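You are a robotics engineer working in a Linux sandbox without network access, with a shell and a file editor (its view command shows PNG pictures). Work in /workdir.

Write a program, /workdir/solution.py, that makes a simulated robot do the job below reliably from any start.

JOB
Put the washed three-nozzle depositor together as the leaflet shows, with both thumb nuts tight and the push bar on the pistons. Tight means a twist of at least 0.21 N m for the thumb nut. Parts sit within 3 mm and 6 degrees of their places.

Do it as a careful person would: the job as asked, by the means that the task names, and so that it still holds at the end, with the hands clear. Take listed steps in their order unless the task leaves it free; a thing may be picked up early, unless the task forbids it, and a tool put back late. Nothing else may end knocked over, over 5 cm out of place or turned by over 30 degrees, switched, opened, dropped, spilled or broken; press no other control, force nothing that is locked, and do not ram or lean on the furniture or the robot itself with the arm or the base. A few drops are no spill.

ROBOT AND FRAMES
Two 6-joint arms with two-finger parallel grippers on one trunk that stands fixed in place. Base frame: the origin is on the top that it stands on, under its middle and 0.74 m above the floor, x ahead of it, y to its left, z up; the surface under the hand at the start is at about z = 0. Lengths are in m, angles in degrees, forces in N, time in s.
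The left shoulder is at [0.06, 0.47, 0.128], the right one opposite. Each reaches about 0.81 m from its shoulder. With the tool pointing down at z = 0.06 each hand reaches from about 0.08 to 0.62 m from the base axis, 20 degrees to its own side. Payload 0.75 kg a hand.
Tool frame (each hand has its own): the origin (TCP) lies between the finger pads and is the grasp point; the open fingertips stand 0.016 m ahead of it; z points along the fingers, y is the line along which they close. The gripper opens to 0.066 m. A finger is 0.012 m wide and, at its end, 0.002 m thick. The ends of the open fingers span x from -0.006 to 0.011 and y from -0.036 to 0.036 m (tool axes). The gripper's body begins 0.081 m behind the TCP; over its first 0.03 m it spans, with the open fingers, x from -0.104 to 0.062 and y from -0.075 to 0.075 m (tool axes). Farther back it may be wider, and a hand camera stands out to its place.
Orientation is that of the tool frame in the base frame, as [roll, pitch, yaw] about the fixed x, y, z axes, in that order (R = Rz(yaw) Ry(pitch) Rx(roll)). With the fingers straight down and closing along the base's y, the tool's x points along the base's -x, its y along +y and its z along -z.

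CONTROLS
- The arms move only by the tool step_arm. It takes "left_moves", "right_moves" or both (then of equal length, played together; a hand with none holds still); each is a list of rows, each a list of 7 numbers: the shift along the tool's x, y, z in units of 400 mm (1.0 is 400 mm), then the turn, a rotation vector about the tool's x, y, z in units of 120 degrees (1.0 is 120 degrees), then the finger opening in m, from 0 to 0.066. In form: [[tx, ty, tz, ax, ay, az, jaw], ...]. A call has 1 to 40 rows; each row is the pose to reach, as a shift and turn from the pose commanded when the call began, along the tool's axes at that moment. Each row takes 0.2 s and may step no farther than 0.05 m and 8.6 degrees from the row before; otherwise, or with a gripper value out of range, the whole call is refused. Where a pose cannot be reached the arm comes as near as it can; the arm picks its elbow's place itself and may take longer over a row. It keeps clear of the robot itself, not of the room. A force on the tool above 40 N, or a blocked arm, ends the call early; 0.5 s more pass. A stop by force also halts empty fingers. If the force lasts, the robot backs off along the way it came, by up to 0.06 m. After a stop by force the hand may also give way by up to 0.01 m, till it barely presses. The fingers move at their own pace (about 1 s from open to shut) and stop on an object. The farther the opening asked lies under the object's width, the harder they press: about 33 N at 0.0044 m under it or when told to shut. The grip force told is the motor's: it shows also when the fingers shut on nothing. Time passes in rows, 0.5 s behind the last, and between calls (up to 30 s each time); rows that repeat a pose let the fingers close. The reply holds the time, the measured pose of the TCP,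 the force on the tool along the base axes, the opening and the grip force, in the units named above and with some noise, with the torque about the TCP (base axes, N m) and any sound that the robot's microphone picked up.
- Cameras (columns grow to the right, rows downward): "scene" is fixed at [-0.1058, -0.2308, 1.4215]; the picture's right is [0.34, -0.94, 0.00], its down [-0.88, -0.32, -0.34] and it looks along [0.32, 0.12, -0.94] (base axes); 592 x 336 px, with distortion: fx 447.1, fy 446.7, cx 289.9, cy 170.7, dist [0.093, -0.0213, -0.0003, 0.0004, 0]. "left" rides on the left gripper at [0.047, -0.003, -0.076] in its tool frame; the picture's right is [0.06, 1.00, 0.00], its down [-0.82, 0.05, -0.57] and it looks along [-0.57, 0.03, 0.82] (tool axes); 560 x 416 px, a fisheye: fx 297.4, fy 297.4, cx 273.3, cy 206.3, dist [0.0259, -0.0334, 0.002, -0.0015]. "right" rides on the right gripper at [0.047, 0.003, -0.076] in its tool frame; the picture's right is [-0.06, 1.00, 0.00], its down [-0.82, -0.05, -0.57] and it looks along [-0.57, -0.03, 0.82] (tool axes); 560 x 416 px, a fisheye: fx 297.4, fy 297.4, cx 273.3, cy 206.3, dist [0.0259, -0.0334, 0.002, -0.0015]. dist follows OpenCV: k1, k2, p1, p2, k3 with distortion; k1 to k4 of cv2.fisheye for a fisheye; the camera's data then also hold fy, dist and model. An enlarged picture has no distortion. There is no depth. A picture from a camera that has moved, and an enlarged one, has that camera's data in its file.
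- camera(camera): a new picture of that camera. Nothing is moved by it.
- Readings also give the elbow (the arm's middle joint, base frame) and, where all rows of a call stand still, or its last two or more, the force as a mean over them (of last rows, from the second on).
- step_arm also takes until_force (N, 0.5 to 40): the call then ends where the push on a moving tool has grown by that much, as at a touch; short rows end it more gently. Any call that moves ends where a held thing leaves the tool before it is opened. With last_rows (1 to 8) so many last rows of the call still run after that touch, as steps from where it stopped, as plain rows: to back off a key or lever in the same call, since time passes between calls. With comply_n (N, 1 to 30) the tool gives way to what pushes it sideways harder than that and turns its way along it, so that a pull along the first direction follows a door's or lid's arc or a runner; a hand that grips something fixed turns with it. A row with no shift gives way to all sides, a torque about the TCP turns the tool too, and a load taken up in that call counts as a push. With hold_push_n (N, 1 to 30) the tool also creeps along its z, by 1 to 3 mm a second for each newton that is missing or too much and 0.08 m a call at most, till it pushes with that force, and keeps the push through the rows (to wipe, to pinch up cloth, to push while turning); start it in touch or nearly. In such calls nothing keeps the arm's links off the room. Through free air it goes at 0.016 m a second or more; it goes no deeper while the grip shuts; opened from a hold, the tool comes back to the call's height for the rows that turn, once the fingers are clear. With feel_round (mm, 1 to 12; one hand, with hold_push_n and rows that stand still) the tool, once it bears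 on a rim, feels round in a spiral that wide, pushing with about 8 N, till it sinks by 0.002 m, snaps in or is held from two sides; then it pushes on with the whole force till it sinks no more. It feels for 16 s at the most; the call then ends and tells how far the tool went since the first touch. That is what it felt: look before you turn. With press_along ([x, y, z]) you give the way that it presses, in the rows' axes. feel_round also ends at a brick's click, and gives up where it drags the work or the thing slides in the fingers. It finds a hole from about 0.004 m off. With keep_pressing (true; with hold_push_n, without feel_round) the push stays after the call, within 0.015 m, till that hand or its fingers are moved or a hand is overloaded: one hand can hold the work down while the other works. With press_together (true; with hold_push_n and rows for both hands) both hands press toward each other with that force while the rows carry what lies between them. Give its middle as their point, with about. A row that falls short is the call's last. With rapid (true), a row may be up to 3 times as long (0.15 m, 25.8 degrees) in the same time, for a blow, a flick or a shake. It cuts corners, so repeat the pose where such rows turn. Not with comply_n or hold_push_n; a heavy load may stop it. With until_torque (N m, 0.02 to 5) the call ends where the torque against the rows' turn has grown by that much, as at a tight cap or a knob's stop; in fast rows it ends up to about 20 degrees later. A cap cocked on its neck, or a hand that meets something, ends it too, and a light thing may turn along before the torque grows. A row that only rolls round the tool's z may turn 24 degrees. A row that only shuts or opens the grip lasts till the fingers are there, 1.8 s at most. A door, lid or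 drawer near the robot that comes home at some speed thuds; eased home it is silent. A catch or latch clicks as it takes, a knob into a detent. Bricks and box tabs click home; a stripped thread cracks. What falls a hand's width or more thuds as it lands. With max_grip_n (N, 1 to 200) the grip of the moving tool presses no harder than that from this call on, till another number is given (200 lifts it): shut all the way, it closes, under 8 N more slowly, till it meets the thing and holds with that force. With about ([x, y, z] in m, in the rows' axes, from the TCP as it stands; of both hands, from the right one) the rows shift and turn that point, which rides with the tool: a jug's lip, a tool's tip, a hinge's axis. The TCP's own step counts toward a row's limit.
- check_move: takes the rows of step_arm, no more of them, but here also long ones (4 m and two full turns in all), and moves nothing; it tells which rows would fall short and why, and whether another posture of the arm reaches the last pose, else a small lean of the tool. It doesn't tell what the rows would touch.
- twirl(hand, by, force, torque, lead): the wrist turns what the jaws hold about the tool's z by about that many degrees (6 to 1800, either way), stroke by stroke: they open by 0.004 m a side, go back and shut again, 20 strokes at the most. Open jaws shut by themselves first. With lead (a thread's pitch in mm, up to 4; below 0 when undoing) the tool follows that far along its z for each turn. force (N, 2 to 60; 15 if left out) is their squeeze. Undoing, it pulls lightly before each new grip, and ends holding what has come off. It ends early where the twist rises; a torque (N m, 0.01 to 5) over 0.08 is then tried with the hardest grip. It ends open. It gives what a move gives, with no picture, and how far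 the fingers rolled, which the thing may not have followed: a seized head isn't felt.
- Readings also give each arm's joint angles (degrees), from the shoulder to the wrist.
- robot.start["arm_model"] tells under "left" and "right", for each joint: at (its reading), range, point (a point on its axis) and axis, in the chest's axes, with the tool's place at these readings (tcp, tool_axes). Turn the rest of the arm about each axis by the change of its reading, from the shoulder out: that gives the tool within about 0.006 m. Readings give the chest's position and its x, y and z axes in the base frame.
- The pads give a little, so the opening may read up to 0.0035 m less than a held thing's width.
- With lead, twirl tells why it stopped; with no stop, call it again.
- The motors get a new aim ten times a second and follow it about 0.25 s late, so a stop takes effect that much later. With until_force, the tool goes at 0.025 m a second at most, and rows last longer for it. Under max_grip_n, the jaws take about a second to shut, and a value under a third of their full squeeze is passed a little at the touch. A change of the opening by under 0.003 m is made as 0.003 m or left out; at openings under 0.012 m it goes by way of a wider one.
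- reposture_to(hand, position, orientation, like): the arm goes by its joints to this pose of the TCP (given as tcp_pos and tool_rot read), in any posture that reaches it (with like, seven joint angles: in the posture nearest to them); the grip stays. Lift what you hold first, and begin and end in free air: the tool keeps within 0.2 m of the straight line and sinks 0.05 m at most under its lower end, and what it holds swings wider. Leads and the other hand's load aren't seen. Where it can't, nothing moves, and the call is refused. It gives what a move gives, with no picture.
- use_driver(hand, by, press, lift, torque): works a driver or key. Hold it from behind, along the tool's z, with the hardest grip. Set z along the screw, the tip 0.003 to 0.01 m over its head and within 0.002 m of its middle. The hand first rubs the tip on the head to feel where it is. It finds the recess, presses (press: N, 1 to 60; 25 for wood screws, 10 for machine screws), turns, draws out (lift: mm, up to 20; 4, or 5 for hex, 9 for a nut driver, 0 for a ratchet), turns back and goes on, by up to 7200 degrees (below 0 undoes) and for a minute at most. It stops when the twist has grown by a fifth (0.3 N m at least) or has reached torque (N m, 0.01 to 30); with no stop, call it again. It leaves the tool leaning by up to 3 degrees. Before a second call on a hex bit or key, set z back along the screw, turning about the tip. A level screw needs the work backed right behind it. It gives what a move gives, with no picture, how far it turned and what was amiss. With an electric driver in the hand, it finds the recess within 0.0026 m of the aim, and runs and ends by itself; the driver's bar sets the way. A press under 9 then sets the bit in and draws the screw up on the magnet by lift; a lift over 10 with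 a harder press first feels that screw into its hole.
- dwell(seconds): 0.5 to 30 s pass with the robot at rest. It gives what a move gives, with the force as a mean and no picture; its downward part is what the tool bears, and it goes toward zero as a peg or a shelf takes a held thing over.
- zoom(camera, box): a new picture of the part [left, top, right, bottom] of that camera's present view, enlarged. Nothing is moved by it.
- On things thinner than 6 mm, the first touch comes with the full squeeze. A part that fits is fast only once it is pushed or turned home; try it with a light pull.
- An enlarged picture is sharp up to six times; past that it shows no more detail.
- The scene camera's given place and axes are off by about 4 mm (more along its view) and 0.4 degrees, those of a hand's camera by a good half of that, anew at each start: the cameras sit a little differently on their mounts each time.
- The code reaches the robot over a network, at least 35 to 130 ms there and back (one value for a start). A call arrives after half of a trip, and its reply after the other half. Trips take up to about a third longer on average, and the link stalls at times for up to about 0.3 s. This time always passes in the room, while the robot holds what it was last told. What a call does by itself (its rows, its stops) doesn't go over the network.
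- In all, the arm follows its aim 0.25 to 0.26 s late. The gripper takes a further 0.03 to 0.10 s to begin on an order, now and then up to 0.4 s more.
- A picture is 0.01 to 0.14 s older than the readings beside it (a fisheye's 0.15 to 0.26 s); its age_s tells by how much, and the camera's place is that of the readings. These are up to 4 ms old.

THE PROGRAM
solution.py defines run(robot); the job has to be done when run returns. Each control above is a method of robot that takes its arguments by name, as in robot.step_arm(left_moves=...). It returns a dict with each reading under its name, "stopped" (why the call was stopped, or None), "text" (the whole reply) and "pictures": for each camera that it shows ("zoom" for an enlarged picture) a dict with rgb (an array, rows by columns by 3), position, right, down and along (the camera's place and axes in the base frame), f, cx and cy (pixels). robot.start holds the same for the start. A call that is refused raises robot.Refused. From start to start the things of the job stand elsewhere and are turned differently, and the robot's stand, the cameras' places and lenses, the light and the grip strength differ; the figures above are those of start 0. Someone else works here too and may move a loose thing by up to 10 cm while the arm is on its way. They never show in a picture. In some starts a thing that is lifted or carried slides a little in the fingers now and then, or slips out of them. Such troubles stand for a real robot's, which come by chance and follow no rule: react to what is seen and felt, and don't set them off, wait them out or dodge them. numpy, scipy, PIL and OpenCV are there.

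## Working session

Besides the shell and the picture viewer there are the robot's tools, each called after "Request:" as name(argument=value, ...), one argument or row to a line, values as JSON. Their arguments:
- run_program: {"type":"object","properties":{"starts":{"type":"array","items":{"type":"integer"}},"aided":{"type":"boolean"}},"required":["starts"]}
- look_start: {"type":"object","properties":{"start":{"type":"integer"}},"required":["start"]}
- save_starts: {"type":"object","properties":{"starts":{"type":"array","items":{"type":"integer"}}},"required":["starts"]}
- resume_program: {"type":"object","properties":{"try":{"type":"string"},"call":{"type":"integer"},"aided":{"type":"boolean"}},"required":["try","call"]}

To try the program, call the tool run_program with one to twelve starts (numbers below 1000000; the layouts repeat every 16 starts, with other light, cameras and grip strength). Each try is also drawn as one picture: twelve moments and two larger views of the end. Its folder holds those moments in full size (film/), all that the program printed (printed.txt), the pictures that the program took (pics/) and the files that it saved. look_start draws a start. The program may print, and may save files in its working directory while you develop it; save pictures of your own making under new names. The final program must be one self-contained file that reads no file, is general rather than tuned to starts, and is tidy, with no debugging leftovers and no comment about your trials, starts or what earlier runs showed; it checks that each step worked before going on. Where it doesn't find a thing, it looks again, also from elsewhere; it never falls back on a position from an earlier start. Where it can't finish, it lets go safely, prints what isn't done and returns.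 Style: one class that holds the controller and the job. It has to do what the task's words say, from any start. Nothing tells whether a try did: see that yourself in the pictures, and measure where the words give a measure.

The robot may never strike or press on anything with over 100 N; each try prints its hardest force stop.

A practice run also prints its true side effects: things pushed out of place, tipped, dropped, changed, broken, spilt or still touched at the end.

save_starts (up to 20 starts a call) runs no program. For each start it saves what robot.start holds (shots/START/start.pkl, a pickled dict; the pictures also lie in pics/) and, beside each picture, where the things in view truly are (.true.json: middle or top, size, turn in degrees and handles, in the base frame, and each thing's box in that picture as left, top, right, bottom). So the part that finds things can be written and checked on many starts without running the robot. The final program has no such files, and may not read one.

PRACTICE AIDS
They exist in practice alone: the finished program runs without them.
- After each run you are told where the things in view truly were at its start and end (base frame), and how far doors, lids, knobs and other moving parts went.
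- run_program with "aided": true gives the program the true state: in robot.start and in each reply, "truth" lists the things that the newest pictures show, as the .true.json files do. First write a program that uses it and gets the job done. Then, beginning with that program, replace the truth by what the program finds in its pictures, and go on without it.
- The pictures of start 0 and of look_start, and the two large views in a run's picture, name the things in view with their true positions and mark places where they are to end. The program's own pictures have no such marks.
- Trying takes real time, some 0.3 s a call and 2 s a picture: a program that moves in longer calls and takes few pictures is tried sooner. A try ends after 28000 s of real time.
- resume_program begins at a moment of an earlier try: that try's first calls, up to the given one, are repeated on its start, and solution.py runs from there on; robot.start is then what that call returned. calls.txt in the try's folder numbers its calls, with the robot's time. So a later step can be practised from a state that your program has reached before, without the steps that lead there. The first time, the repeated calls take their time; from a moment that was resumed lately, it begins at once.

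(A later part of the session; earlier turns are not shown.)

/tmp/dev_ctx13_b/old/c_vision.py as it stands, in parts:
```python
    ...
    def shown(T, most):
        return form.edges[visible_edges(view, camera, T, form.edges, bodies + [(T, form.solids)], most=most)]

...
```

Request:
run_program(
  starts=[94,95,96,97,98,99,100,101],
)

```text
start 94: the program ran to its end; ended at 1127 s after 877 calls; force stops 0; side effects: none; picture: runs/058_start94/film.png
truly, at the start (base frame, m): depositor frame middle [0.287, 0.036, 0.086], turned -169.0 degrees; depositor nozzle middle [0.32, 0.367, 0.04], turned -88.0 degrees; depositor barrel middle [0.226, 0.456, 0.019], turned -171.0 degrees; depositor piston middle [0.447, -0.127, 0.074], turned -133.0 degrees; depositor nozzle middle [0.322, 0.306, 0.04], turned -88.0 degrees; depositor barrel middle [0.494, 0.311, 0.02], turned 87.0 degrees; depositor piston middle [0.447, -0.206, 0.074], turned -33.0 degrees; depositor nozzle middle [0.324, 0.244, 0.04], turned -88.0 degrees; depositor barrel middle [0.457, 0.145, 0.02], turned -173.0 degrees; depositor piston middle [0.34, -0.129, 0.074], turned -74.0 degrees; clamp plate middle [0.268, -0.25, 0.024], turned -90.0 degrees; push bar middle [0.344, -0.25, 0.027], turned -90.0 degrees; thumb nut middle [0.226, 0.314, 0.017], turned 160.0 degrees; thumb nut middle [0.257, 0.229, 0.017], turned -114.0 degrees; piston drainer middle [0.34, -0.25, 0.01], turned -90.0 degrees; barrel drainer middle [0.334, 0.306, 0.024], turned -88.0 degrees
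truly, at the end (base frame, m): depositor frame middle [0.274, 0.038, 0.086], turned -146.0 degrees; depositor nozzle middle [0.227, 0.006, 0.054], turned -68.0 degrees; depositor barrel middle [0.32, 0.068, 0.102], turned 153.0 degrees; depositor piston middle [0.274, 0.038, 0.142], turned -107.0 degrees; depositor nozzle middle [0.274, 0.037, 0.054], turned -176.0 degrees; depositor barrel middle [0.275, 0.037, 0.102], turned -175.0 degrees; depositor piston middle [0.227, 0.006, 0.142], turned -100.0 degrees; depositor nozzle middle [0.32, 0.069, 0.054], turned 158.0 degrees; depositor barrel middle [0.227, 0.005, 0.102], turned 49.0 degrees; depositor piston middle [0.32, 0.069, 0.142], turned -58.0 degrees; clamp plate middle [0.273, 0.037, 0.146], turned 34.0 degrees; push bar middle [0.274, 0.039, 0.197], turned 34.0 degrees; thumb nut middle [0.359, 0.094, 0.158], turned 66.0 degrees; thumb nut middle [0.189, -0.019, 0.158], turned 141.0 degrees; barrel drainer middle [0.333, 0.307, 0.024], turned -88.0 degrees; piston drainer middle [0.34, -0.25, 0.01], turned -90.0 degrees
Setback: the barrel slipped in the hand.
A thumb nut is snug: the wrist reads 0.13 N m.
A thumb nut is tight: the wrist reads 0.38 N m.
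A thumb nut is tight: the wrist reads 0.43 N m.
The depositor is put together.

start 95: the program ran to its end; ended at 1282 s after 942 calls; force stops 0; side effects: none; picture: runs/058_start95/film.png
truly, at the start (base frame, m): depositor frame middle [0.325, 0.023, 0.086], turned -18.0 degrees; depositor nozzle middle [0.328, 0.362, 0.04], turned -90.0 degrees; depositor barrel middle [0.502, 0.369, 0.019], turned 88.0 degrees; depositor piston middle [0.421, -0.463, 0.011], turned -2.0 degrees; depositor nozzle middle [0.328, 0.3, 0.04], turned -90.0 degrees; depositor barrel middle [0.504, 0.295, 0.019], turned -88.0 degrees; depositor piston middle [0.445, -0.23, 0.074], turned -55.0 degrees; depositor nozzle middle [0.328, 0.238, 0.04], turned -90.0 degrees; depositor barrel middle [0.437, 0.139, 0.019], turned 10.0 degrees; depositor piston middle [0.364, -0.459, 0.011], turned 23.0 degrees; clamp plate middle [0.268, -0.25, 0.024], turned -90.0 degrees; push bar middle [0.344, -0.25, 0.027], turned -90.0 degrees; thumb nut middle [0.246, 0.409, 0.01], turned 80.0 degrees; thumb nut middle [0.253, 0.216, 0.017], turned -37.0 degrees; piston drainer middle [0.34, -0.25, 0.01], turned -90.0 degrees; depositor leaflet middle [0.605, 0.049, 0.133], turned -91.0 degrees
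truly, at the end (base frame, m): depositor frame middle [0.208, 0.011, 0.086], turned -66.0 degrees; depositor nozzle middle [0.232, -0.04, 0.054], turned 99.0 degrees; depositor barrel middle [0.185, 0.061, 0.102], turned -126.0 degrees; depositor piston middle [0.232, -0.04, 0.142], turned 67.0 degrees; depositor nozzle middle [0.208, 0.011, 0.054], turned -170.0 degrees; depositor barrel middle [0.208, 0.01, 0.102], turned -20.0 degrees; depositor piston middle [0.185, 0.062, 0.142], turned -11.0 degrees; depositor nozzle middle [0.185, 0.062, 0.054], turned -98.0 degrees; depositor barrel middle [0.232, -0.04, 0.102], turned -6.0 degrees; depositor piston middle [0.208, 0.011, 0.142], turned 137.0 degrees; clamp plate middle [0.209, 0.011, 0.146], turned 114.0 degrees; push bar middle [0.208, 0.012, 0.197], turned 115.0 degrees; thumb nut middle [0.166, 0.104, 0.158], turned -162.0 degrees; thumb nut middle [0.25, -0.081, 0.158], turned 59.0 degrees; barrel drainer middle [0.34, 0.3, 0.024], turned -90.0 degrees; piston drainer middle [0.34, -0.25, 0.01], turned -90.0 degrees
A thumb nut is snug: the wrist reads 0.15 N m.
A thumb nut is tight: the wrist reads 0.36 N m.
A thumb nut is tight: the wrist reads 0.46 N m.
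The depositor is put together.

start 96: the program ran to its end; ended at 1156 s after 926 calls; force stops 0; side effects: none; picture: runs/058_start96/film.png
truly, at the start (base frame, m): depositor frame middle [0.243, 0.035, 0.086], turned 156.0 degrees; depositor nozzle middle [0.334, 0.368, 0.04], turned -86.0 degrees; depositor barrel middle [0.285, 0.257, 0.048], turned 100.0 degrees; depositor piston middle [0.382, -0.46, 0.011], turned 5.0 degrees; depositor nozzle middle [0.338, 0.306, 0.04], turned -86.0 degrees; depositor barrel middle [0.418, 0.311, 0.048], turned -87.0 degrees; depositor piston middle [0.441, -0.294, 0.074], turned 95.0 degrees; depositor nozzle middle [0.342, 0.245, 0.04], turned -86.0 degrees; depositor barrel middle [0.422, 0.244, 0.048], turned -87.0 degrees; depositor piston middle [0.525, -0.153, 0.011], turned 86.0 degrees; clamp plate middle [0.267, -0.25, 0.024], turned -88.0 degrees; push bar middle [0.343, -0.248, 0.027], turned -88.0 degrees; thumb nut middle [0.21, 0.362, 0.009], turned -14.0 degrees; thumb nut middle [0.247, 0.193, 0.012], turned -28.0 degrees; depositor leaflet middle [0.597, 0.069, 0.133], turned -89.0 degrees; piston drainer middle [0.339, -0.248, 0.01], turned -88.0 degrees
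truly, at the end (base frame, m): depositor frame middle [0.278, 0.042, 0.086], turned -149.0 degrees; depositor nozzle middle [0.23, 0.014, 0.054], turned -88.0 degrees; depositor barrel middle [0.279, 0.043, 0.102], turned 145.0 degrees; depositor piston middle [0.278, 0.043, 0.142], turned 178.0 degrees; depositor nozzle middle [0.327, 0.071, 0.054], turned 170.0 degrees; depositor barrel middle [0.327, 0.07, 0.102], turned -56.0 degrees; depositor piston middle [0.327, 0.071, 0.142], turned 53.0 degrees; depositor nozzle middle [0.279, 0.042, 0.054], turned -160.0 degrees; depositor barrel middle [0.231, 0.014, 0.102], turned -54.0 degrees; depositor piston middle [0.231, 0.015, 0.142], turned -137.0 degrees; clamp plate middle [0.277, 0.042, 0.146], turned 31.0 degrees; push bar middle [0.278, 0.044, 0.197], turned 31.0 degrees; thumb nut middle [0.191, -0.01, 0.158], turned 81.0 degrees; thumb nut middle [0.366, 0.095, 0.158], turned 122.0 degrees; barrel drainer middle [0.349, 0.308, 0.024], turned -86.0 degrees; piston drainer middle [0.339, -0.248, 0.01], turned -88.0 degrees
A thumb nut is snug: the wrist reads 0.12 N m.
A thumb nut is tight: the wrist reads 0.36 N m.
A thumb nut is tight: the wrist reads 0.47 N m.
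The depositor is put together.

start 97: the program ran to its end; ended at 1253 s after 940 calls; force stops 0; side effects: none; picture: runs/058_start97/film.png
truly, at the start (base frame, m): depositor frame middle [0.242, 0.025, 0.086], turned -92.0 degrees; depositor nozzle middle [0.322, 0.354, 0.04], turned -87.0 degrees; depositor barrel middle [0.409, 0.464, 0.019], turned 1.0 degrees; depositor piston middle [0.375, -0.05, 0.011], turned 179.0 degrees; depositor nozzle middle [0.325, 0.292, 0.04], turned -87.0 degrees; depositor barrel middle [0.502, 0.259, 0.019], turned -89.0 degrees; depositor piston middle [0.423, -0.215, 0.074], turned 93.0 degrees; depositor nozzle middle [0.329, 0.231, 0.04], turned -87.0 degrees; depositor barrel middle [0.245, 0.212, 0.048], turned 126.0 degrees; depositor piston middle [0.451, -0.374, 0.074], turned 35.0 degrees; clamp plate middle [0.265, -0.276, 0.024], turned -84.0 degrees; push bar middle [0.34, -0.268, 0.027], turned -84.0 degrees; thumb nut middle [0.302, 0.413, 0.009], turned -69.0 degrees; thumb nut middle [0.385, 0.34, 0.017], turned 89.0 degrees; piston drainer middle [0.336, -0.268, 0.01], turned -84.0 degrees; depositor leaflet middle [0.611, -0.04, 0.133], turned -88.0 degrees
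truly, at the end (base frame, m): depositor frame middle [0.238, 0.029, 0.086], turned -91.0 degrees; depositor nozzle middle [0.237, -0.027, 0.054], turned -57.0 degrees; depositor barrel middle [0.237, 0.029, 0.102], turned -1.0 degrees; depositor piston middle [0.236, -0.028, 0.142], turned 17.0 degrees; depositor nozzle middle [0.237, 0.03, 0.054], turned -118.0 degrees; depositor barrel middle [0.24, 0.084, 0.102], turned 59.0 degrees; depositor piston middle [0.237, 0.029, 0.142], turned 120.0 degrees; depositor nozzle middle [0.239, 0.085, 0.054], turned -100.0 degrees; depositor barrel middle [0.236, -0.028, 0.102], turned 70.0 degrees; depositor piston middle [0.239, 0.084, 0.142], turned -37.0 degrees; clamp plate middle [0.238, 0.03, 0.146], turned 89.0 degrees; push bar middle [0.237, 0.028, 0.197], turned -91.0 degrees; thumb nut middle [0.239, 0.131, 0.158], turned -77.0 degrees; thumb nut middle [0.236, -0.072, 0.158], turned -75.0 degrees; barrel drainer middle [0.335, 0.293, 0.024], turned -87.0 degrees; piston drainer middle [0.336, -0.268, 0.01], turned -84.0 degrees
A thumb nut is snug: the wrist reads 0.17 N m.
A thumb nut is tight: the wrist reads 0.37 N m.
A thumb nut is tight: the wrist reads 0.38 N m.
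The depositor is put together.

start 98: the program ran to its end; ended at 1495 s after 1113 calls; force stops 0; side effects: none; picture: runs/058_start98/film.png
truly, at the start (base frame, m): depositor frame middle [0.253, 0.025, 0.086], turned -76.0 degrees; depositor nozzle middle [0.328, 0.362, 0.04], turned -90.0 degrees; depositor barrel middle [0.502, 0.367, 0.019], turned -91.0 degrees; depositor piston middle [0.439, -0.135, 0.074], turned -77.0 degrees; depositor nozzle middle [0.328, 0.3, 0.04], turned -90.0 degrees; depositor barrel middle [0.442, 0.292, 0.048], turned 24.0 degrees; depositor piston middle [0.383, -0.466, 0.011], turned -8.0 degrees; depositor nozzle middle [0.328, 0.238, 0.04], turned -90.0 degrees; depositor barrel middle [0.268, 0.202, 0.048], turned 59.0 degrees; depositor piston middle [0.439, -0.363, 0.074], turned -164.0 degrees; clamp plate middle [0.268, -0.25, 0.024], turned -90.0 degrees; push bar middle [0.344, -0.25, 0.027], turned -90.0 degrees; thumb nut middle [0.219, 0.334, 0.01], turned 109.0 degrees; thumb nut middle [0.449, 0.217, 0.017], turned -92.0 degrees; piston drainer middle [0.34, -0.25, 0.01], turned -90.0 degrees; depositor leaflet middle [0.611, 0.051, 0.133], turned -89.0 degrees
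truly, at the end (base frame, m): depositor frame middle [0.252, 0.024, 0.086], turned -77.0 degrees; depositor nozzle middle [0.265, -0.031, 0.054], turned -18.0 degrees; depositor barrel middle [0.238, 0.077, 0.102], turned 89.0 degrees; depositor piston middle [0.238, 0.078, 0.142], turned 72.0 degrees; depositor nozzle middle [0.252, 0.025, 0.054], turned -90.0 degrees; depositor barrel middle [0.265, -0.031, 0.102], turned -28.0 degrees; depositor piston middle [0.265, -0.03, 0.142], turned -110.0 degrees; depositor nozzle middle [0.238, 0.078, 0.054], turned -153.0 degrees; depositor barrel middle [0.252, 0.024, 0.102], turned 54.0 degrees; depositor piston middle [0.252, 0.024, 0.142], turned -25.0 degrees; clamp plate middle [0.252, 0.025, 0.146], turned -77.0 degrees; push bar middle [0.252, 0.025, 0.197], turned 103.0 degrees; thumb nut middle [0.228, 0.123, 0.158], turned -98.0 degrees; thumb nut middle [0.275, -0.075, 0.158], turned 141.0 degrees; barrel drainer middle [0.338, 0.299, 0.024], turned -90.0 degrees; piston drainer middle [0.34, -0.25, 0.01], turned -90.0 degrees
Setback: the clamp plate slipped in the hand.
Setback: the thumb nut is no longer where it was.
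A thumb nut is snug: the wrist reads 0.12 N m.
A thumb nut is tight: the wrist reads 0.38 N m.
A thumb nut is tight: the wrist reads 0.46 N m.
Setback: the piston won't go into its place.
Setback: the right arm was stopped on its way: there is no room.
Setback: the frame doesn't show where it was.
The depositor is put together.

start 99: the program ran to its end; ended at 1188 s after 923 calls; force stops 0; side effects: none; picture: runs/058_start99/film.png
truly, at the start (base frame, m): depositor frame middle [0.319, 0.038, 0.086], turned -63.0 degrees; depositor nozzle middle [0.328, 0.362, 0.04], turned -90.0 degrees; depositor barrel middle [0.408, 0.367, 0.048], turned -90.0 degrees; depositor piston middle [0.351, -0.454, 0.011], turned 179.0 degrees; depositor nozzle middle [0.328, 0.3, 0.04], turned -90.0 degrees; depositor barrel middle [0.439, 0.274, 0.048], turned -61.0 degrees; depositor piston middle [0.443, -0.236, 0.074], turned 156.0 degrees; depositor nozzle middle [0.328, 0.239, 0.04], turned -90.0 degrees; depositor barrel middle [0.236, 0.279, 0.048], turned 15.0 degrees; depositor piston middle [0.421, -0.359, 0.074], turned 165.0 degrees; clamp plate middle [0.268, -0.25, 0.024], turned -89.0 degrees; push bar middle [0.344, -0.249, 0.027], turned -89.0 degrees; thumb nut middle [0.262, 0.34, 0.017], turned -90.0 degrees; thumb nut middle [0.246, 0.41, 0.01], turned -30.0 degrees; piston drainer middle [0.34, -0.249, 0.01], turned -89.0 degrees; depositor leaflet middle [0.602, 0.032, 0.133], turned -97.0 degrees
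truly, at the end (base frame, m): depositor frame middle [0.19, 0.03, 0.086], turned -66.0 degrees; depositor nozzle middle [0.19, 0.03, 0.054], turned -112.0 degrees; depositor barrel middle [0.19, 0.029, 0.102], turned -159.0 degrees; depositor piston middle [0.213, -0.021, 0.142], turned 34.0 degrees; depositor nozzle middle [0.213, -0.021, 0.054], turned -114.0 degrees; depositor barrel middle [0.213, -0.022, 0.102], turned -107.0 degrees; depositor piston middle [0.167, 0.081, 0.142], turned -153.0 degrees; depositor nozzle middle [0.167, 0.081, 0.054], turned -154.0 degrees; depositor barrel middle [0.166, 0.08, 0.102], turned -25.0 degrees; depositor piston middle [0.19, 0.03, 0.142], turned -145.0 degrees; clamp plate middle [0.19, 0.03, 0.146], turned 114.0 degrees; push bar middle [0.19, 0.031, 0.197], turned 114.0 degrees; thumb nut middle [0.232, -0.063, 0.158], turned -142.0 degrees; thumb nut middle [0.148, 0.123, 0.158], turned 76.0 degrees; barrel drainer middle [0.337, 0.301, 0.024], turned -90.0 degrees; piston drainer middle [0.34, -0.249, 0.01], turned -89.0 degrees
A thumb nut is snug: the wrist reads 0.13 N m.
A thumb nut is tight: the wrist reads 0.39 N m.
A thumb nut is tight: the wrist reads 0.42 N m.
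The depositor is put together.

start 100: the program ran to its end; ended at 1068 s after 841 calls; force stops 0; side effects: none; picture: runs/058_start100/film.png
truly, at the start (base frame, m): depositor frame middle [0.287, -0.004, 0.086], turned 174.0 degrees; depositor nozzle middle [0.328, 0.362, 0.04], turned -90.0 degrees; depositor barrel middle [0.385, 0.395, 0.048], turned -107.0 degrees; depositor piston middle [0.462, -0.131, 0.066], turned 41.0 degrees; depositor nozzle middle [0.328, 0.3, 0.04], turned -90.0 degrees; depositor barrel middle [0.508, 0.304, 0.019], turned -93.0 degrees; depositor piston middle [0.462, -0.213, 0.066], turned 44.0 degrees; depositor nozzle middle [0.328, 0.239, 0.04], turned -90.0 degrees; depositor barrel middle [0.441, 0.227, 0.048], turned -62.0 degrees; depositor piston middle [0.373, -0.369, 0.074], turned -64.0 degrees; clamp plate middle [0.26, -0.243, 0.024], turned -92.0 degrees; push bar middle [0.336, -0.245, 0.027], turned -92.0 degrees; thumb nut middle [0.232, 0.348, 0.017], turned -33.0 degrees; thumb nut middle [0.248, 0.408, 0.012], turned 165.0 degrees; piston drainer middle [0.332, -0.245, 0.01], turned -92.0 degrees; barrel drainer middle [0.34, 0.3, 0.024], turned -90.0 degrees
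truly, at the end (base frame, m): depositor frame middle [0.26, 0.05, 0.086], turned -166.0 degrees; depositor nozzle middle [0.206, 0.036, 0.054], turned -136.0 degrees; depositor barrel middle [0.206, 0.036, 0.102], turned -113.0 degrees; depositor piston middle [0.207, 0.036, 0.142], turned 82.0 degrees; depositor nozzle middle [0.26, 0.05, 0.054], turned 179.0 degrees; depositor barrel middle [0.314, 0.062, 0.102], turned -106.0 degrees; depositor piston middle [0.261, 0.05, 0.142], turned 86.0 degrees; depositor nozzle middle [0.314, 0.063, 0.054], turned -136.0 degrees; depositor barrel middle [0.26, 0.049, 0.102], turned -40.0 degrees; depositor piston middle [0.315, 0.064, 0.142], turned -120.0 degrees; clamp plate middle [0.26, 0.05, 0.146], turned 14.0 degrees; push bar middle [0.261, 0.052, 0.197], turned 14.0 degrees; thumb nut middle [0.161, 0.025, 0.158], turned -96.0 degrees; thumb nut middle [0.359, 0.074, 0.158], turned -1.0 degrees; barrel drainer middle [0.336, 0.301, 0.024], turned -90.0 degrees; piston drainer middle [0.332, -0.245, 0.01], turned -92.0 degrees
A thumb nut is snug: the wrist reads 0.15 N m.
A thumb nut is tight: the wrist reads 0.37 N m.
A thumb nut is tight: the wrist reads 0.37 N m.
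The depositor is put together.

start 101: the program ran to its end; ended at 1244 s after 921 calls; force stops 0; side effects: none; picture: runs/058_start101/film.png
truly, at the start (base frame, m): depositor frame middle [0.277, 0.025, 0.086], turned 157.0 degrees; depositor nozzle middle [0.278, 0.362, 0.04], turned -90.0 degrees; depositor barrel middle [0.448, 0.384, 0.019], turned -89.0 degrees; depositor piston middle [0.358, -0.135, 0.074], turned 170.0 degrees; depositor nozzle middle [0.278, 0.3, 0.04], turned -90.0 degrees; depositor barrel middle [0.2, 0.451, 0.02], turned 176.0 degrees; depositor piston middle [0.418, -0.346, 0.066], turned -32.0 degrees; depositor nozzle middle [0.278, 0.239, 0.04], turned -90.0 degrees; depositor barrel middle [0.395, 0.144, 0.02], turned 10.0 degrees; depositor piston middle [0.357, -0.367, 0.074], turned 156.0 degrees; clamp plate middle [0.218, -0.25, 0.024], turned -90.0 degrees; push bar middle [0.294, -0.25, 0.027], turned -90.0 degrees; thumb nut middle [0.23, 0.318, 0.017], turned 88.0 degrees; thumb nut middle [0.256, 0.19, 0.01], turned -56.0 degrees; piston drainer middle [0.29, -0.25, 0.01], turned -90.0 degrees; depositor leaflet middle [0.564, 0.053, 0.133], turned -93.0 degrees
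truly, at the end (base frame, m): depositor frame middle [0.2, 0.01, 0.086], turned 121.0 degrees; depositor nozzle middle [0.2, 0.01, 0.054], turned -163.0 degrees; depositor barrel middle [0.2, 0.011, 0.102], turned -88.0 degrees; depositor piston middle [0.171, 0.058, 0.142], turned -160.0 degrees; depositor nozzle middle [0.171, 0.058, 0.054], turned -156.0 degrees; depositor barrel middle [0.171, 0.057, 0.102], turned -18.0 degrees; depositor piston middle [0.229, -0.038, 0.142], turned 18.0 degrees; depositor nozzle middle [0.229, -0.038, 0.054], turned -154.0 degrees; depositor barrel middle [0.229, -0.039, 0.102], turned 155.0 degrees; depositor piston middle [0.2, 0.01, 0.142], turned -149.0 degrees; clamp plate middle [0.2, 0.01, 0.146], turned 121.0 degrees; push bar middle [0.2, 0.011, 0.197], turned -59.0 degrees; thumb nut middle [0.147, 0.097, 0.158], turned -11.0 degrees; thumb nut middle [0.253, -0.077, 0.158], turned -68.0 degrees; barrel drainer middle [0.288, 0.302, 0.024], turned -90.0 degrees; piston drainer middle [0.29, -0.251, 0.01], turned -90.0 degrees
Setback: the frame doesn't show where it was.
A thumb nut is snug: the wrist reads 0.14 N m.
A thumb nut is tight: the wrist reads 0.38 N m.
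A thumb nut is tight: the wrist reads 0.41 N m.
The depositor is put together.
```

```bash
cd /workdir; cmp solution.py dev/final_057.txt && echo same
cat runs/058_start98/printed.txt | cut -c1-300; ls runs/058_start98/pics | wc -l; ls runs/058_start98/pics | tail -5; grep -n "slipped in the hand\|was stopped on its way\|there is no room\|won't go into\|no longer where\|doesn't show where" solution.py; cat dev/pz.py
```

```text
same
Setback: the clamp plate slipped in the hand.
Setback: the thumb nut is no longer where it was.
A thumb nut is snug: the wrist reads 0.12 N m.
A thumb nut is tight: the wrist reads 0.38 N m.
A thumb nut is tight: the wrist reads 0.46 N m.
Setback: the piston won't go into its place.
Setback: the right arm was stopped on its way: there is no room.
Setback: the frame doesn't show where it was.
The depositor is put together.
312
964_zoom.png
992_zoom.json
992_zoom.png
996_zoom.json
996_zoom.png
1269:            raise Setback(f"the {arm.held.form.name} slipped in the hand")
1383:        if stopped := "there is no room" if lack > 1 else self.play(arm, path[1:]):
1385:            raise Setback(f"the {arm.name} arm was stopped on its way: {stopped}")
1598:            raise Setback(f"the {thing.form.name} is no longer where it was")
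1644:            raise Setback("the frame doesn't show where it was")
1740:        raise Setback(f"the {thing.form.name} won't go into its place")
1862:        """If a large thing doesn't show where it was, search for it nearby."""
# python3 dev/pz.py RUNDIR lo hi cols size [step]: the program's own zooms between two call numbers
import sys,glob,cv2,numpy as np,re
r,lo,hi,cols,size=sys.argv[1],*map(int,sys.argv[2:6]); step=int(sys.argv[6]) if len(sys.argv)>6 else 1
T={int(l.split()[0]):l.split()[1] for l in open(f'/workdir/runs/{r}/calls.txt')}
fs=sorted((int(re.search(r'(\d+)_zoom',f)[1]),f) for f in glob.glob(f'/workdir/runs/{r}/pics/*_zoom.png')); ims=[]
for n,f in [x for x in fs if lo<=x[0]<=hi][::step]:
    im=cv2.resize(cv2.imread(f),(size,size),interpolation=cv2.INTER_AREA); cv2.putText(im,f'{n} t{T.get(n)}',(2,14),0,.5,(0,255,255),2); ims.append(im)
print(len(ims),len(fs),fs[-1][0]); ims+=[0*ims[0]]*(-len(ims)%cols)
cv2.imwrite('/workdir/pics/s.png',np.vstack([np.hstack(ims[i:i+cols]) for i in range(0,len(ims),cols)]))
```

View /workdir/runs/058_start98/film.png

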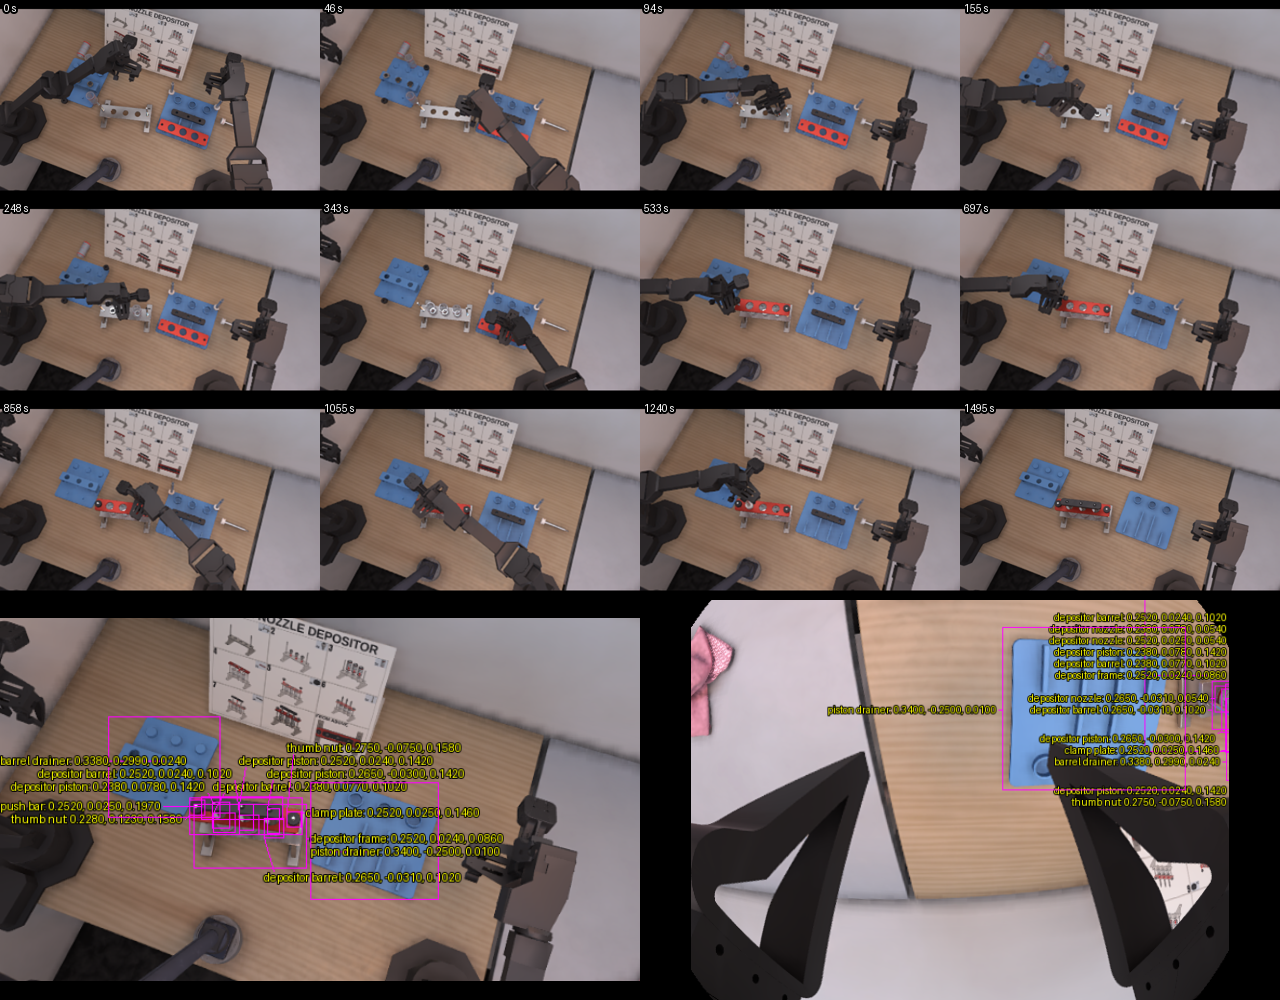

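```bash
cd /workdir; awk '$2>1000 && NR%12==0' runs/058_start98/calls.txt | tr '\n' ';'; echo; python3 dev/pz.py 058_start98 810 1060 10 150; sed -n 1255,1272p solution.py; sed -n 1370,1390p solution.py; sed -n 1690,1790p solution.py
```

```text
768 1017.8 s dwell;780 1027.7 s step_arm;792 1046.2 s step_arm;804 1056.6 s step_arm;816 1069.1 s step_arm;828 1090.4 s dwell;840 1124.7 s step_arm;852 1145.0 s dwell;864 1170.6 s zoom;876 1207.5 s step_arm;888 1224.6 s dwell;900 1237.8 s dwell;912 1247.5 s step_arm;924 1260.5 s step_arm;936 1276.8 s zoom;948 1292.8 s zoom;960 1302.9 s step_arm;972 1313.2 s step_arm;984 1333.2 s step_arm;996 1348.0 s step_arm;1008 1357.8 s step_arm;1020 1371.8 s step_arm;1032 1386.5 s step_arm;1044 1408.7 s step_arm;1056 1427.6 s step_arm;1068 1440.2 s step_arm;1080 1455.7 s dwell;1092 1472.5 s zoom;1104 1482.3 s step_arm;
29 153 1175

    def rest(self, seconds=0.5):
        self.take(self.robot.dwell(seconds=seconds))
        self.at_rest = True

    def send(self, arm, moves, **options):
        """Command poses given in the axes of the last command; gives why the arm stopped, if it did."""
        rows = [[*map(float, T[:3, 3] / 0.4), *map(float, turn_vector(T[:3, :3]) / (120 * DEG)), arm.jaw] for T in moves]
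        stopped = self.take(self.robot.step_arm(**{arm.name + "_moves": rows}, **options))
        arm.aim = joints_for(arm.shoulder, linkage(arm.shoulder, arm.aim).tool @ moves[-1])
        if stopped:
            arm.aim, arm.lag = arm.q, np.zeros(6)
        if arm.held and arm.grasp - arm.opening > 4 * MM:
            arm.grasp = arm.opening
            raise Setback(f"the {arm.held.form.name} slipped in the hand")
        return stopped

    def play(self, arm, path, afresh=True, **options):
        """Go to a posture by the lowest free way, if need be round by the open air, where the wrist can roll."""
        best, open_air = None, self.joints(arm, pose((0.32, 0.6 * arm.shoulder[1], 0.33), DOWN))
        detours = [], [np.r_[open_air[:5], q[5]] for q in (arm.q, goal)]
        for detour, level in itertools.product(detours, (0, 0.1, 0.15, 0.2, 0.25, 0.3, 0.35, 0.4)):
            corners = [arm.q, self.raised(arm, arm.q, level), *detour, self.raised(arm, goal, level), goal]
            lack = self.lack_of_room(arm, corners)
            cost = 2 * lack + level + 0.1 * len(detour)
            if best is None or cost < best[0]:
                best = cost, lack, corners
            if not lack:
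                break
        _, lack, corners = best
        path = corners[:1] + [q for a, b in zip(corners, corners[1:]) if np.abs(b - a).max() > 0 for q in eased(a, b, arm.shoulder)]
        if stopped := "there is no room" if lack > 1 else self.play(arm, path[1:]):
            self.back_out(arm, path)
            raise Setback(f"the {arm.name} arm was stopped on its way: {stopped}")
        arm.aim = arm.q + arm.lag

    def back_out(self, arm, path):
        """Return along a path on which the arm was stopped, or draw the hand back if it never got going."""
        if reached := np.abs(np.array(path) - arm.q).max(axis=1).argmin():
    def let_go(self, arm):
        """Ease the push, open the hand and back it off from what it held."""
        thing, arm.held = arm.held, None
        self.play(arm, [arm.q])
        self.assume(thing, self.where(thing), spread_of(2, 2))
        self.grip(arm, thing.grip.opening)
        self.line(arm, self.where(arm) @ pose(-Z * thing.grip.back))

    def rise(self, arm, by):
        goal = shifted(self.where(arm), Z * by)
        if not self.line(arm, goal):
            self.settle(arm, goal, np.zeros(3), 8 * MM, 2)

    def lift(self, arm):
        """Raise the held part clear of what it stood on or in."""
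        if self.overhung(arm.held.form, self.where(arm.held)):
            self.line(arm, shifted(self.where(arm), way_out(self.where(arm))))
        seat = self.seat_round(arm.held)
        sunk = self.place(seat)[2, 3] + seat.entry - self.where(arm.held)[2, 3] if seat else 0
        self.rise(arm, max(0.04, sunk + 0.02))

    def carry_over(self, plan):
        """Take the held part to just over its seat, first looking from above the frame whether that is still there."""
        arm, seat = plan.arm, plan.seat
        self.lift(arm)
        self.tried = [plan.end]
        goal, balls = self.tool_over(plan, seat.entry + 0.02), self.bulk(arm)
        top = max(apply(self.where(thing), thing.form.corners)[:, 2].max() for thing in self.things if self.frame in (thing, thing.parent))
        rise = top + 0.01 - (apply(goal, balls[:, :3])[:, 2] - balls[:, 3]).min()
        if seat.on_frame and rise > 0.01:
            self.travel(arm, self.raised(arm, self.joints(arm, goal), goal[2, 3] + rise))
            self.look_at_seat(arm, seat)
        self.travel(arm, self.joints(arm, self.tool_over(plan, seat.entry + 0.02)))
        self.trouble = self.place(seat)[:3, 3]

    def bring(self, plan):
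        """Carry the held part to its seat, work it in and let go of it."""
        arm, seat, thing = plan.arm, plan.seat, plan.thing
        away = np.linalg.norm((self.where(thing) - self.place(seat))[:2, 3])
        if seat.on_frame and away < 0.008 and self.height(plan) < max(seat.safe, 0.7 * seat.entry):
            self.line(arm, self.tool_over(plan, self.height(plan) + 2 * MM))
            self.work_in(plan)
            return self.let_go(arm)
        self.carry_over(plan)
        for attempt in range(5):
            self.line_up(plan)
            if self.work_in(plan, 0 if thing.form is NUT and attempt < 2 else 3):  # Wiggling may tip a nut in the fingers.
                return self.let_go(arm)
            self.rise(arm, seat.entry + 0.015 - self.height(plan))
            self.loosen(self.frame, self.slacks(self.frame)[1])
        raise Setback(f"the {thing.form.name} won't go into its place")

    def check_rest(self, plan):
        """Look whether a part has stayed where it was set down, and shun the same move from now on."""
        self.mishaps.append(plan.end)
        self.assume(plan.thing, plan.seat.pose, spread_of((2.5, 2.5, 0.3), (0.2, 0.2, 2.5)))
        if not self.look(plan.arm, [plan.thing])[0]:
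            raise Setback(f"the {plan.thing.form.name} didn't stay where it was put")

    def check_seat(self, seat, thing, arm=None):
        """Look whether a part sits well in its seat, and note it there if so. One that shows from no side is forgotten."""
        form, seat.thing = thing.form, None
        home = shifted(seat.pose, Z * THREAD * (form is NUT))
        slack = spread_of((3, 3, 1.5) if form is BAR else (0.5, 0.5, 1.5), 1.5 if form in (PISTON, BAR) else 0.7)
        guesses = [(home, slack), (home, slack), (home, 9 * slack)]
        if form is PISTON:  # Its seal holds it at any depth.
            guesses[2:] = [(shifted(home, Z * 0.025), slack + spread_of((0, 0, 16), 0))] * 2
        for guess, arm in itertools.zip_longest(guesses, [arm]):
            self.assume(thing, *guess, self.frame)
            self.loosen(self.frame, self.slacks(self.frame)[0])
            arm = arm or self.stand_over(self.place(seat)[:3, 3], form is PISTON)
            if arm and self.look_at_seat(arm, seat, [thing]):
                break
        else:
            self.phantoms.append((self.where(thing), form))
            self.forget(thing)
            raise Setback(f"the {form.name} doesn't show in its place")
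        top = apply(inverse(home) @ thing.pose, Z * form.height) - Z * form.height
        if max(np.linalg.norm(top[:2]), top[2]) < min(2 + 0.5 * seat.tries, 4.5) * MM and angle(thing.pose[:3, 2], Z) < 4 * DEG:
            seat.thing = thing
            if form not in (PISTON, BAR):
                self.assume(thing, home, spread_of((0.4, 0.4, 0.1), (0.1, 0.1, 0.3)), self.frame)
        return seat.thing is thing

    # ------------------------------------------------------------ finding things

    def stand_over(self, point, aslant=False):
        """Have a free hand look down at a point, from another side than of late; gives its arm, or None if neither can."""
        point = np.clip(point, (0.02, -0.5, 0), (0.6, 0.56, 0.15))
        used = [way for spot, way in self.looks[-30:] if np.linalg.norm((spot - point)[:2]) < 0.05]
        tilt, heading, roll = np.radians(box((30, 42) if aslant else (2, 15, 30, 42), range(0, 360, 30), range(0, 360, 30))).T
        R = about(Z, heading) @ about(Y, -tilt) @ about(Z, roll - heading) @ DOWN
        tools = poses(point + R[..., 2] * (OVERLOOK - point[2]) / R[:, 2:, 2] - R[..., 0] * 0.047, R)
        cost = 1.5 * tilt ** 2 + 0.3 * np.sin(roll) ** 2 + sum(2 * np.exp(-((R[..., 2] - way) ** 2).sum(axis=1) / 0.12) for way in used)
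        best = Record(cost=np.inf, arm=None)
        for arm in [arm for arm in self.arms if not arm.held]:
            q = self.joints(arm, tools)
            total = cost + 0.3 * strain(q) + 0.1 * np.abs(q - arm.q).sum(axis=1) + 0.3 * arm.parked
            few = np.argsort(total)[:250]
            total = total[few] + np.where(self.clearance(arm, q[few], hand_balls(WIDE_OPEN), 0.02).min(axis=1) < 1, np.inf, 0)
            if total.min() < best.cost:
```

View /workdir/pics/s.png

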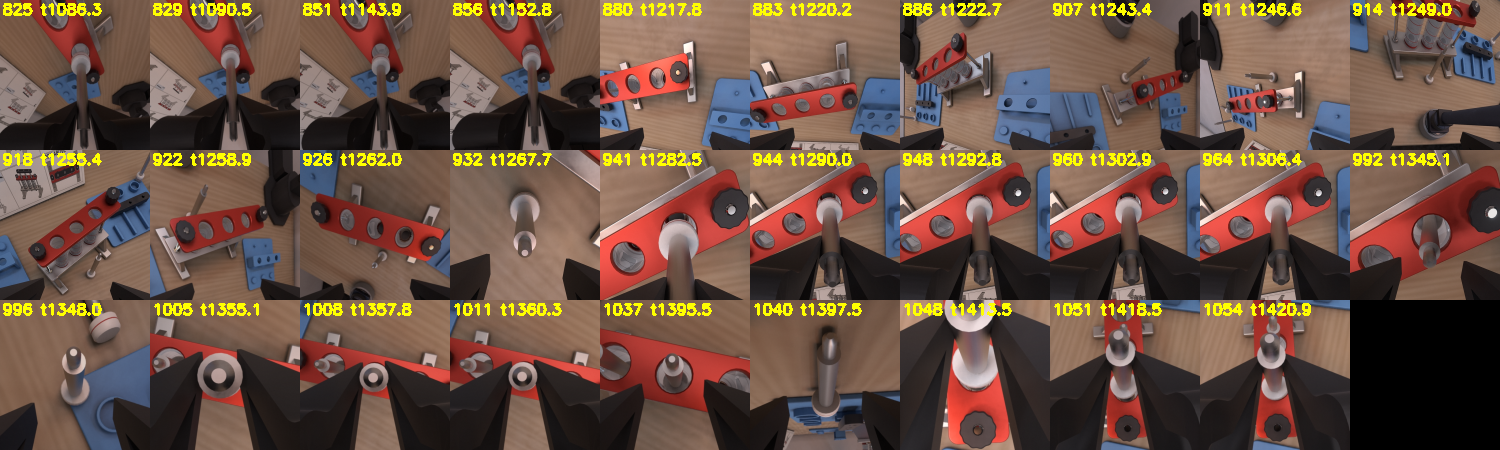

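```bash
cd /workdir; cat > /tmp/o.py <<'E'
import numpy as np
# frame (x,y,yaw); nozzles; barrels; pistons; plate (x,y,yaw); bar (x,y,yaw); nuts; frame at start
D={
86:((248,58,23),[(197,36),(248,57),(299,80)],[(197,35),(247,57),(298,80)],[(197,36),(299,81),(248,58)],(248,57,23),(249,60,23),[(154,18),(342,99)],(282,24,-29)),
87:((239,8,32),[(239,7),(192,-23),(286,37)],[(286,36),(192,-22),(239,8)],[(192,-23),(239,7),(286,37)],(239,9,-148),(240,6,32),[(153,-47),(325,62)],(233,14,6)),
88:((286,50,-149),[(286,50),(333,79),(238,21)],[(334,79),(237,20),(286,49)],[(334,80),(287,50),(238,21)],(286,51,31),(287,52,31),[(373,103),(198,-3)],(339,53,-158)),
89:((272,35,-148),[(320,64),(225,6),(273,35)],[(320,64),(225,6),(274,35)],[(225,6),(273,35),(320,64)],(273,35,32),(273,36,32),[(359,89),(186,-19)],(235,48,164)),
90:((241,37,37),[(285,71),(242,37),(196,2)],[(285,70),(242,37),(197,1)],[(242,37),(196,2),(285,71)],(241,38,37),(241,37,38),[(322,98),(160,-25)],(242,29,34)),
91:((214,24,-49),[(213,23),(250,-19),(177,66)],[(176,65),(250,-19),(213,23)],[(177,66),(213,24),(250,-19)],(214,24,131),(214,25,131),[(280,-53),(147,101)],(227,29,-27)),
92:((242,63,-163),[(242,63),(189,46),(296,80)],[(243,63),(190,47),(296,80)],[(243,63),(296,80),(190,47)],(242,63,17),(243,63,18),[(339,93),(144,33)],(226,46,173)),
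93:((323,71,-160),[(376,90),(271,52),(323,71)],[(272,51),(323,70),(376,89)],[(323,70),(272,51),(376,89)],(324,71,20),(324,70,20),[(419,106),(228,36)],(339,49,-172)),
94:((274,38,-146),[(227,6),(274,37),(320,69)],[(320,68),(275,37),(227,5)],[(274,38),(227,6),(320,69)],(273,37,34),(274,39,34),[(359,94),(189,-19)],(287,36,-169)),
95:((208,11,-66),[(232,-40),(208,11),(185,62)],[(185,61),(208,10),(232,-40)],[(232,-40),(185,62),(208,11)],(209,11,114),(208,12,115),[(166,104),(250,-81)],(325,23,-18)),
96:((278,42,-149),[(230,14),(327,71),(279,42)],[(279,43),(327,70),(231,14)],[(278,43),(327,71),(231,15)],(277,42,31),(278,44,31),[(191,-10),(366,95)],(243,35,156)),
97:((238,29,-91),[(237,-27),(237,30),(239,85)],[(237,29),(240,84),(236,-28)],[(236,-28),(237,29),(239,84)],(238,30,89),(237,28,-91),[(239,131),(236,-72)],(242,25,-92)),
98:((252,24,-77),[(265,-31),(252,25),(238,78)],[(238,77),(265,-31),(252,24)],[(238,78),(265,-30),(252,24)],(252,25,-77),(252,25,103),[(228,123),(275,-75)],(253,25,-76)),
99:((190,30,-66),[(190,30),(213,-21),(167,81)],[(190,29),(213,-22),(166,80)],[(213,-21),(167,81),(190,30)],(190,30,114),(190,31,114),[(232,-63),(148,123)],(319,38,-63)),
100:((260,50,-166),[(206,36),(260,50),(314,63)],[(206,36),(314,62),(260,49)],[(207,36),(261,50),(315,64)],(260,50,14),(261,52,14),[(161,25),(359,74)],(287,-4,174)),
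101:((200,10,121),[(200,10),(171,58),(229,-38)],[(200,11),(171,57),(229,-39)],[(171,58),(229,-38),(200,10)],(200,10,121),(200,11,-59),[(147,97),(253,-77)],(277,25,157)),
}
for s,(f,n,b,p,pl,bar,nu,f0) in D.items():
    c=np.array(f[:2],float); u=np.array([np.cos(np.radians(f[2])),np.sin(np.radians(f[2]))])
    e=lambda ps,ks:max(min(np.linalg.norm(np.array(q[:2])-c-k*u) for q in ps) for k in ks)
    w=lambda a:abs((a-f[2]+90)%180-90)
    print(s,*(f'{e(x,(-56,0,56)):.1f}' for x in (n,b,p)),f'plate {e([pl],[0]):.1f}/{w(pl[2])} bar {e([bar],[0]):.1f}/{w(bar[2])} nuts {e(nu,(-102,102)):.1f}  frame moved {np.linalg.norm(c-f0[:2]):.0f} mm {abs((f[2]-f0[2]+180)%360-180)} deg')
E
python3 /tmp/o.py
for r in 057_start89 057_start90 057_start91 057_start93 058_start94 058_start98 058_start101; do echo $r: $(grep -n "camera" runs/$r/calls.txt | awk -F'[: ]' '{printf "%s(%s) ",$2,$3}'); done; sed -n 2205,2236p solution.py
```

```text
86 1.0 1.6 1.2 plate 1.0/0 bar 2.2/0 nuts 1.2  frame moved 48 mm 52 deg
87 1.4 1.7 1.4 plate 1.0/0 bar 2.2/0 nuts 1.1  frame moved 8 mm 26 deg
88 1.0 1.5 1.2 plate 1.0/0 bar 2.2/0 nuts 0.7  frame moved 53 mm 9 deg
89 1.0 2.0 1.0 plate 1.0/0 bar 1.4/0 nuts 0.5  frame moved 39 mm 48 deg
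90 1.3 2.4 1.3 plate 1.0/0 bar 0.0/1 nuts 0.8  frame moved 8 mm 3 deg
91 1.4 1.8 1.0 plate 0.0/0 bar 1.0/0 nuts 0.9  frame moved 14 mm 22 deg
92 0.8 1.6 1.6 plate 0.0/0 bar 1.0/1 nuts 0.6  frame moved 23 mm 24 deg
93 0.6 1.8 1.8 plate 1.0/0 bar 1.4/0 nuts 0.9  frame moved 27 mm 12 deg
94 1.0 1.8 0.9 plate 1.4/0 bar 1.0/0 nuts 1.1  frame moved 13 mm 23 deg
95 1.2 1.2 1.2 plate 1.0/0 bar 1.0/1 nuts 1.3  frame moved 118 mm 48 deg
96 1.0 1.4 2.1 plate 1.0/0 bar 2.0/0 nuts 0.7  frame moved 36 mm 55 deg
97 1.4 1.4 1.4 plate 1.0/0 bar 1.4/0 nuts 1.0  frame moved 6 mm 1 deg
98 1.5 2.1 1.5 plate 1.0/0 bar 1.0/0 nuts 1.1  frame moved 1 mm 1 deg
99 0.3 1.7 0.3 plate 0.0/0 bar 1.0/0 nuts 0.5  frame moved 129 mm 3 deg
100 0.6 1.6 1.4 plate 0.0/0 bar 2.2/0 nuts 0.7  frame moved 60 mm 20 deg
101 0.2 1.0 0.2 plate 0.0/0 bar 1.0/0 nuts 0.6  frame moved 78 mm 36 deg
057_start89:
057_start90:
057_start91:
057_start93:
058_start94:
058_start98:
058_start101:
        """Set the held part down on the table, if need be at the tilt that it was taken at."""
        thing, index = arm.held, self.arms.index(arm)
        k = GRIPS[thing.form.name].index(thing.grip)
        for tilts in (RESTING_TILTS[thing.form], (round(angle(thing.stance[:3, 2], Z) / DEG),)):
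            options = [(self.holds(thing, rest.pose, 0.04, [thing]), rest) for rest in self.rests(thing, tilts)]
            (cost, tools), rest = min(options, key=lambda option: option[0][0][index, k] + 2 * option[1].cost - 3 * min(option[1].pose[0, 3], 0.2))
            if np.isfinite(cost[index, k]):
                plan = Record(arm=arm, thing=thing, seat=rest, end=tools[index, k])
                self.travel(arm, self.joints(arm, self.tool_over(plan, 0.04)))
                self.lower(plan)
                break
        self.trouble = self.where(thing)[:3, 3]
        self.let_go(arm)

    def persist(self, step):
        """Do a step, taking stock after each setback; False if it fails time and again."""
        for attempt in range(12):
            try:
                if attempt:
                    self.recover()
                step()
                return True
            except (Setback, self.robot.Refused, ValueError) as setback:  # A search without candidates raises the last.
                print(f"Setback: {setback}.")
                self.mishaps, self.tried = self.mishaps + self.tried, []
        return False

    def steps(self):
        first, second = [seat for seat in self.seats if seat.form is NUT]
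        return [("finding the parts", self.survey),
                ("standing the frame within reach", self.set_frame),
                ("the nozzles", lambda: self.install(NOZZLE)),
```

```bash
cd /workdir; python3 dev/pz.py 057_start90 30 260 14 110; cp pics/s.png pics/a.png; python3 dev/pz.py 057_start91 30 260 14 110; cp pics/s.png pics/b.png; python3 dev/pz.py 057_start89 170 400 14 110; cp pics/s.png pics/c.png; python3 dev/pz.py 058_start94 170 400 14 110; cp pics/s.png pics/d.png; python3 dev/pz.py 058_start98 280 380 14 110; cp pics/s.png pics/e.png; python3 - <<'E'
import cv2,numpy as np
g=lambda n:np.vstack([cv2.imread(f'/workdir/pics/{n}.png'),np.full((8,1540,3),255,np.uint8)])
cv2.imwrite('/workdir/pics/s1.png',np.vstack([g('a'),g('b')]))
cv2.imwrite('/workdir/pics/s2.png',np.vstack([g('c'),g('d'),g('e')]))
E
```

```text
36 124 1028
35 123 986
35 127 967
37 119 933
16 153 1175
```

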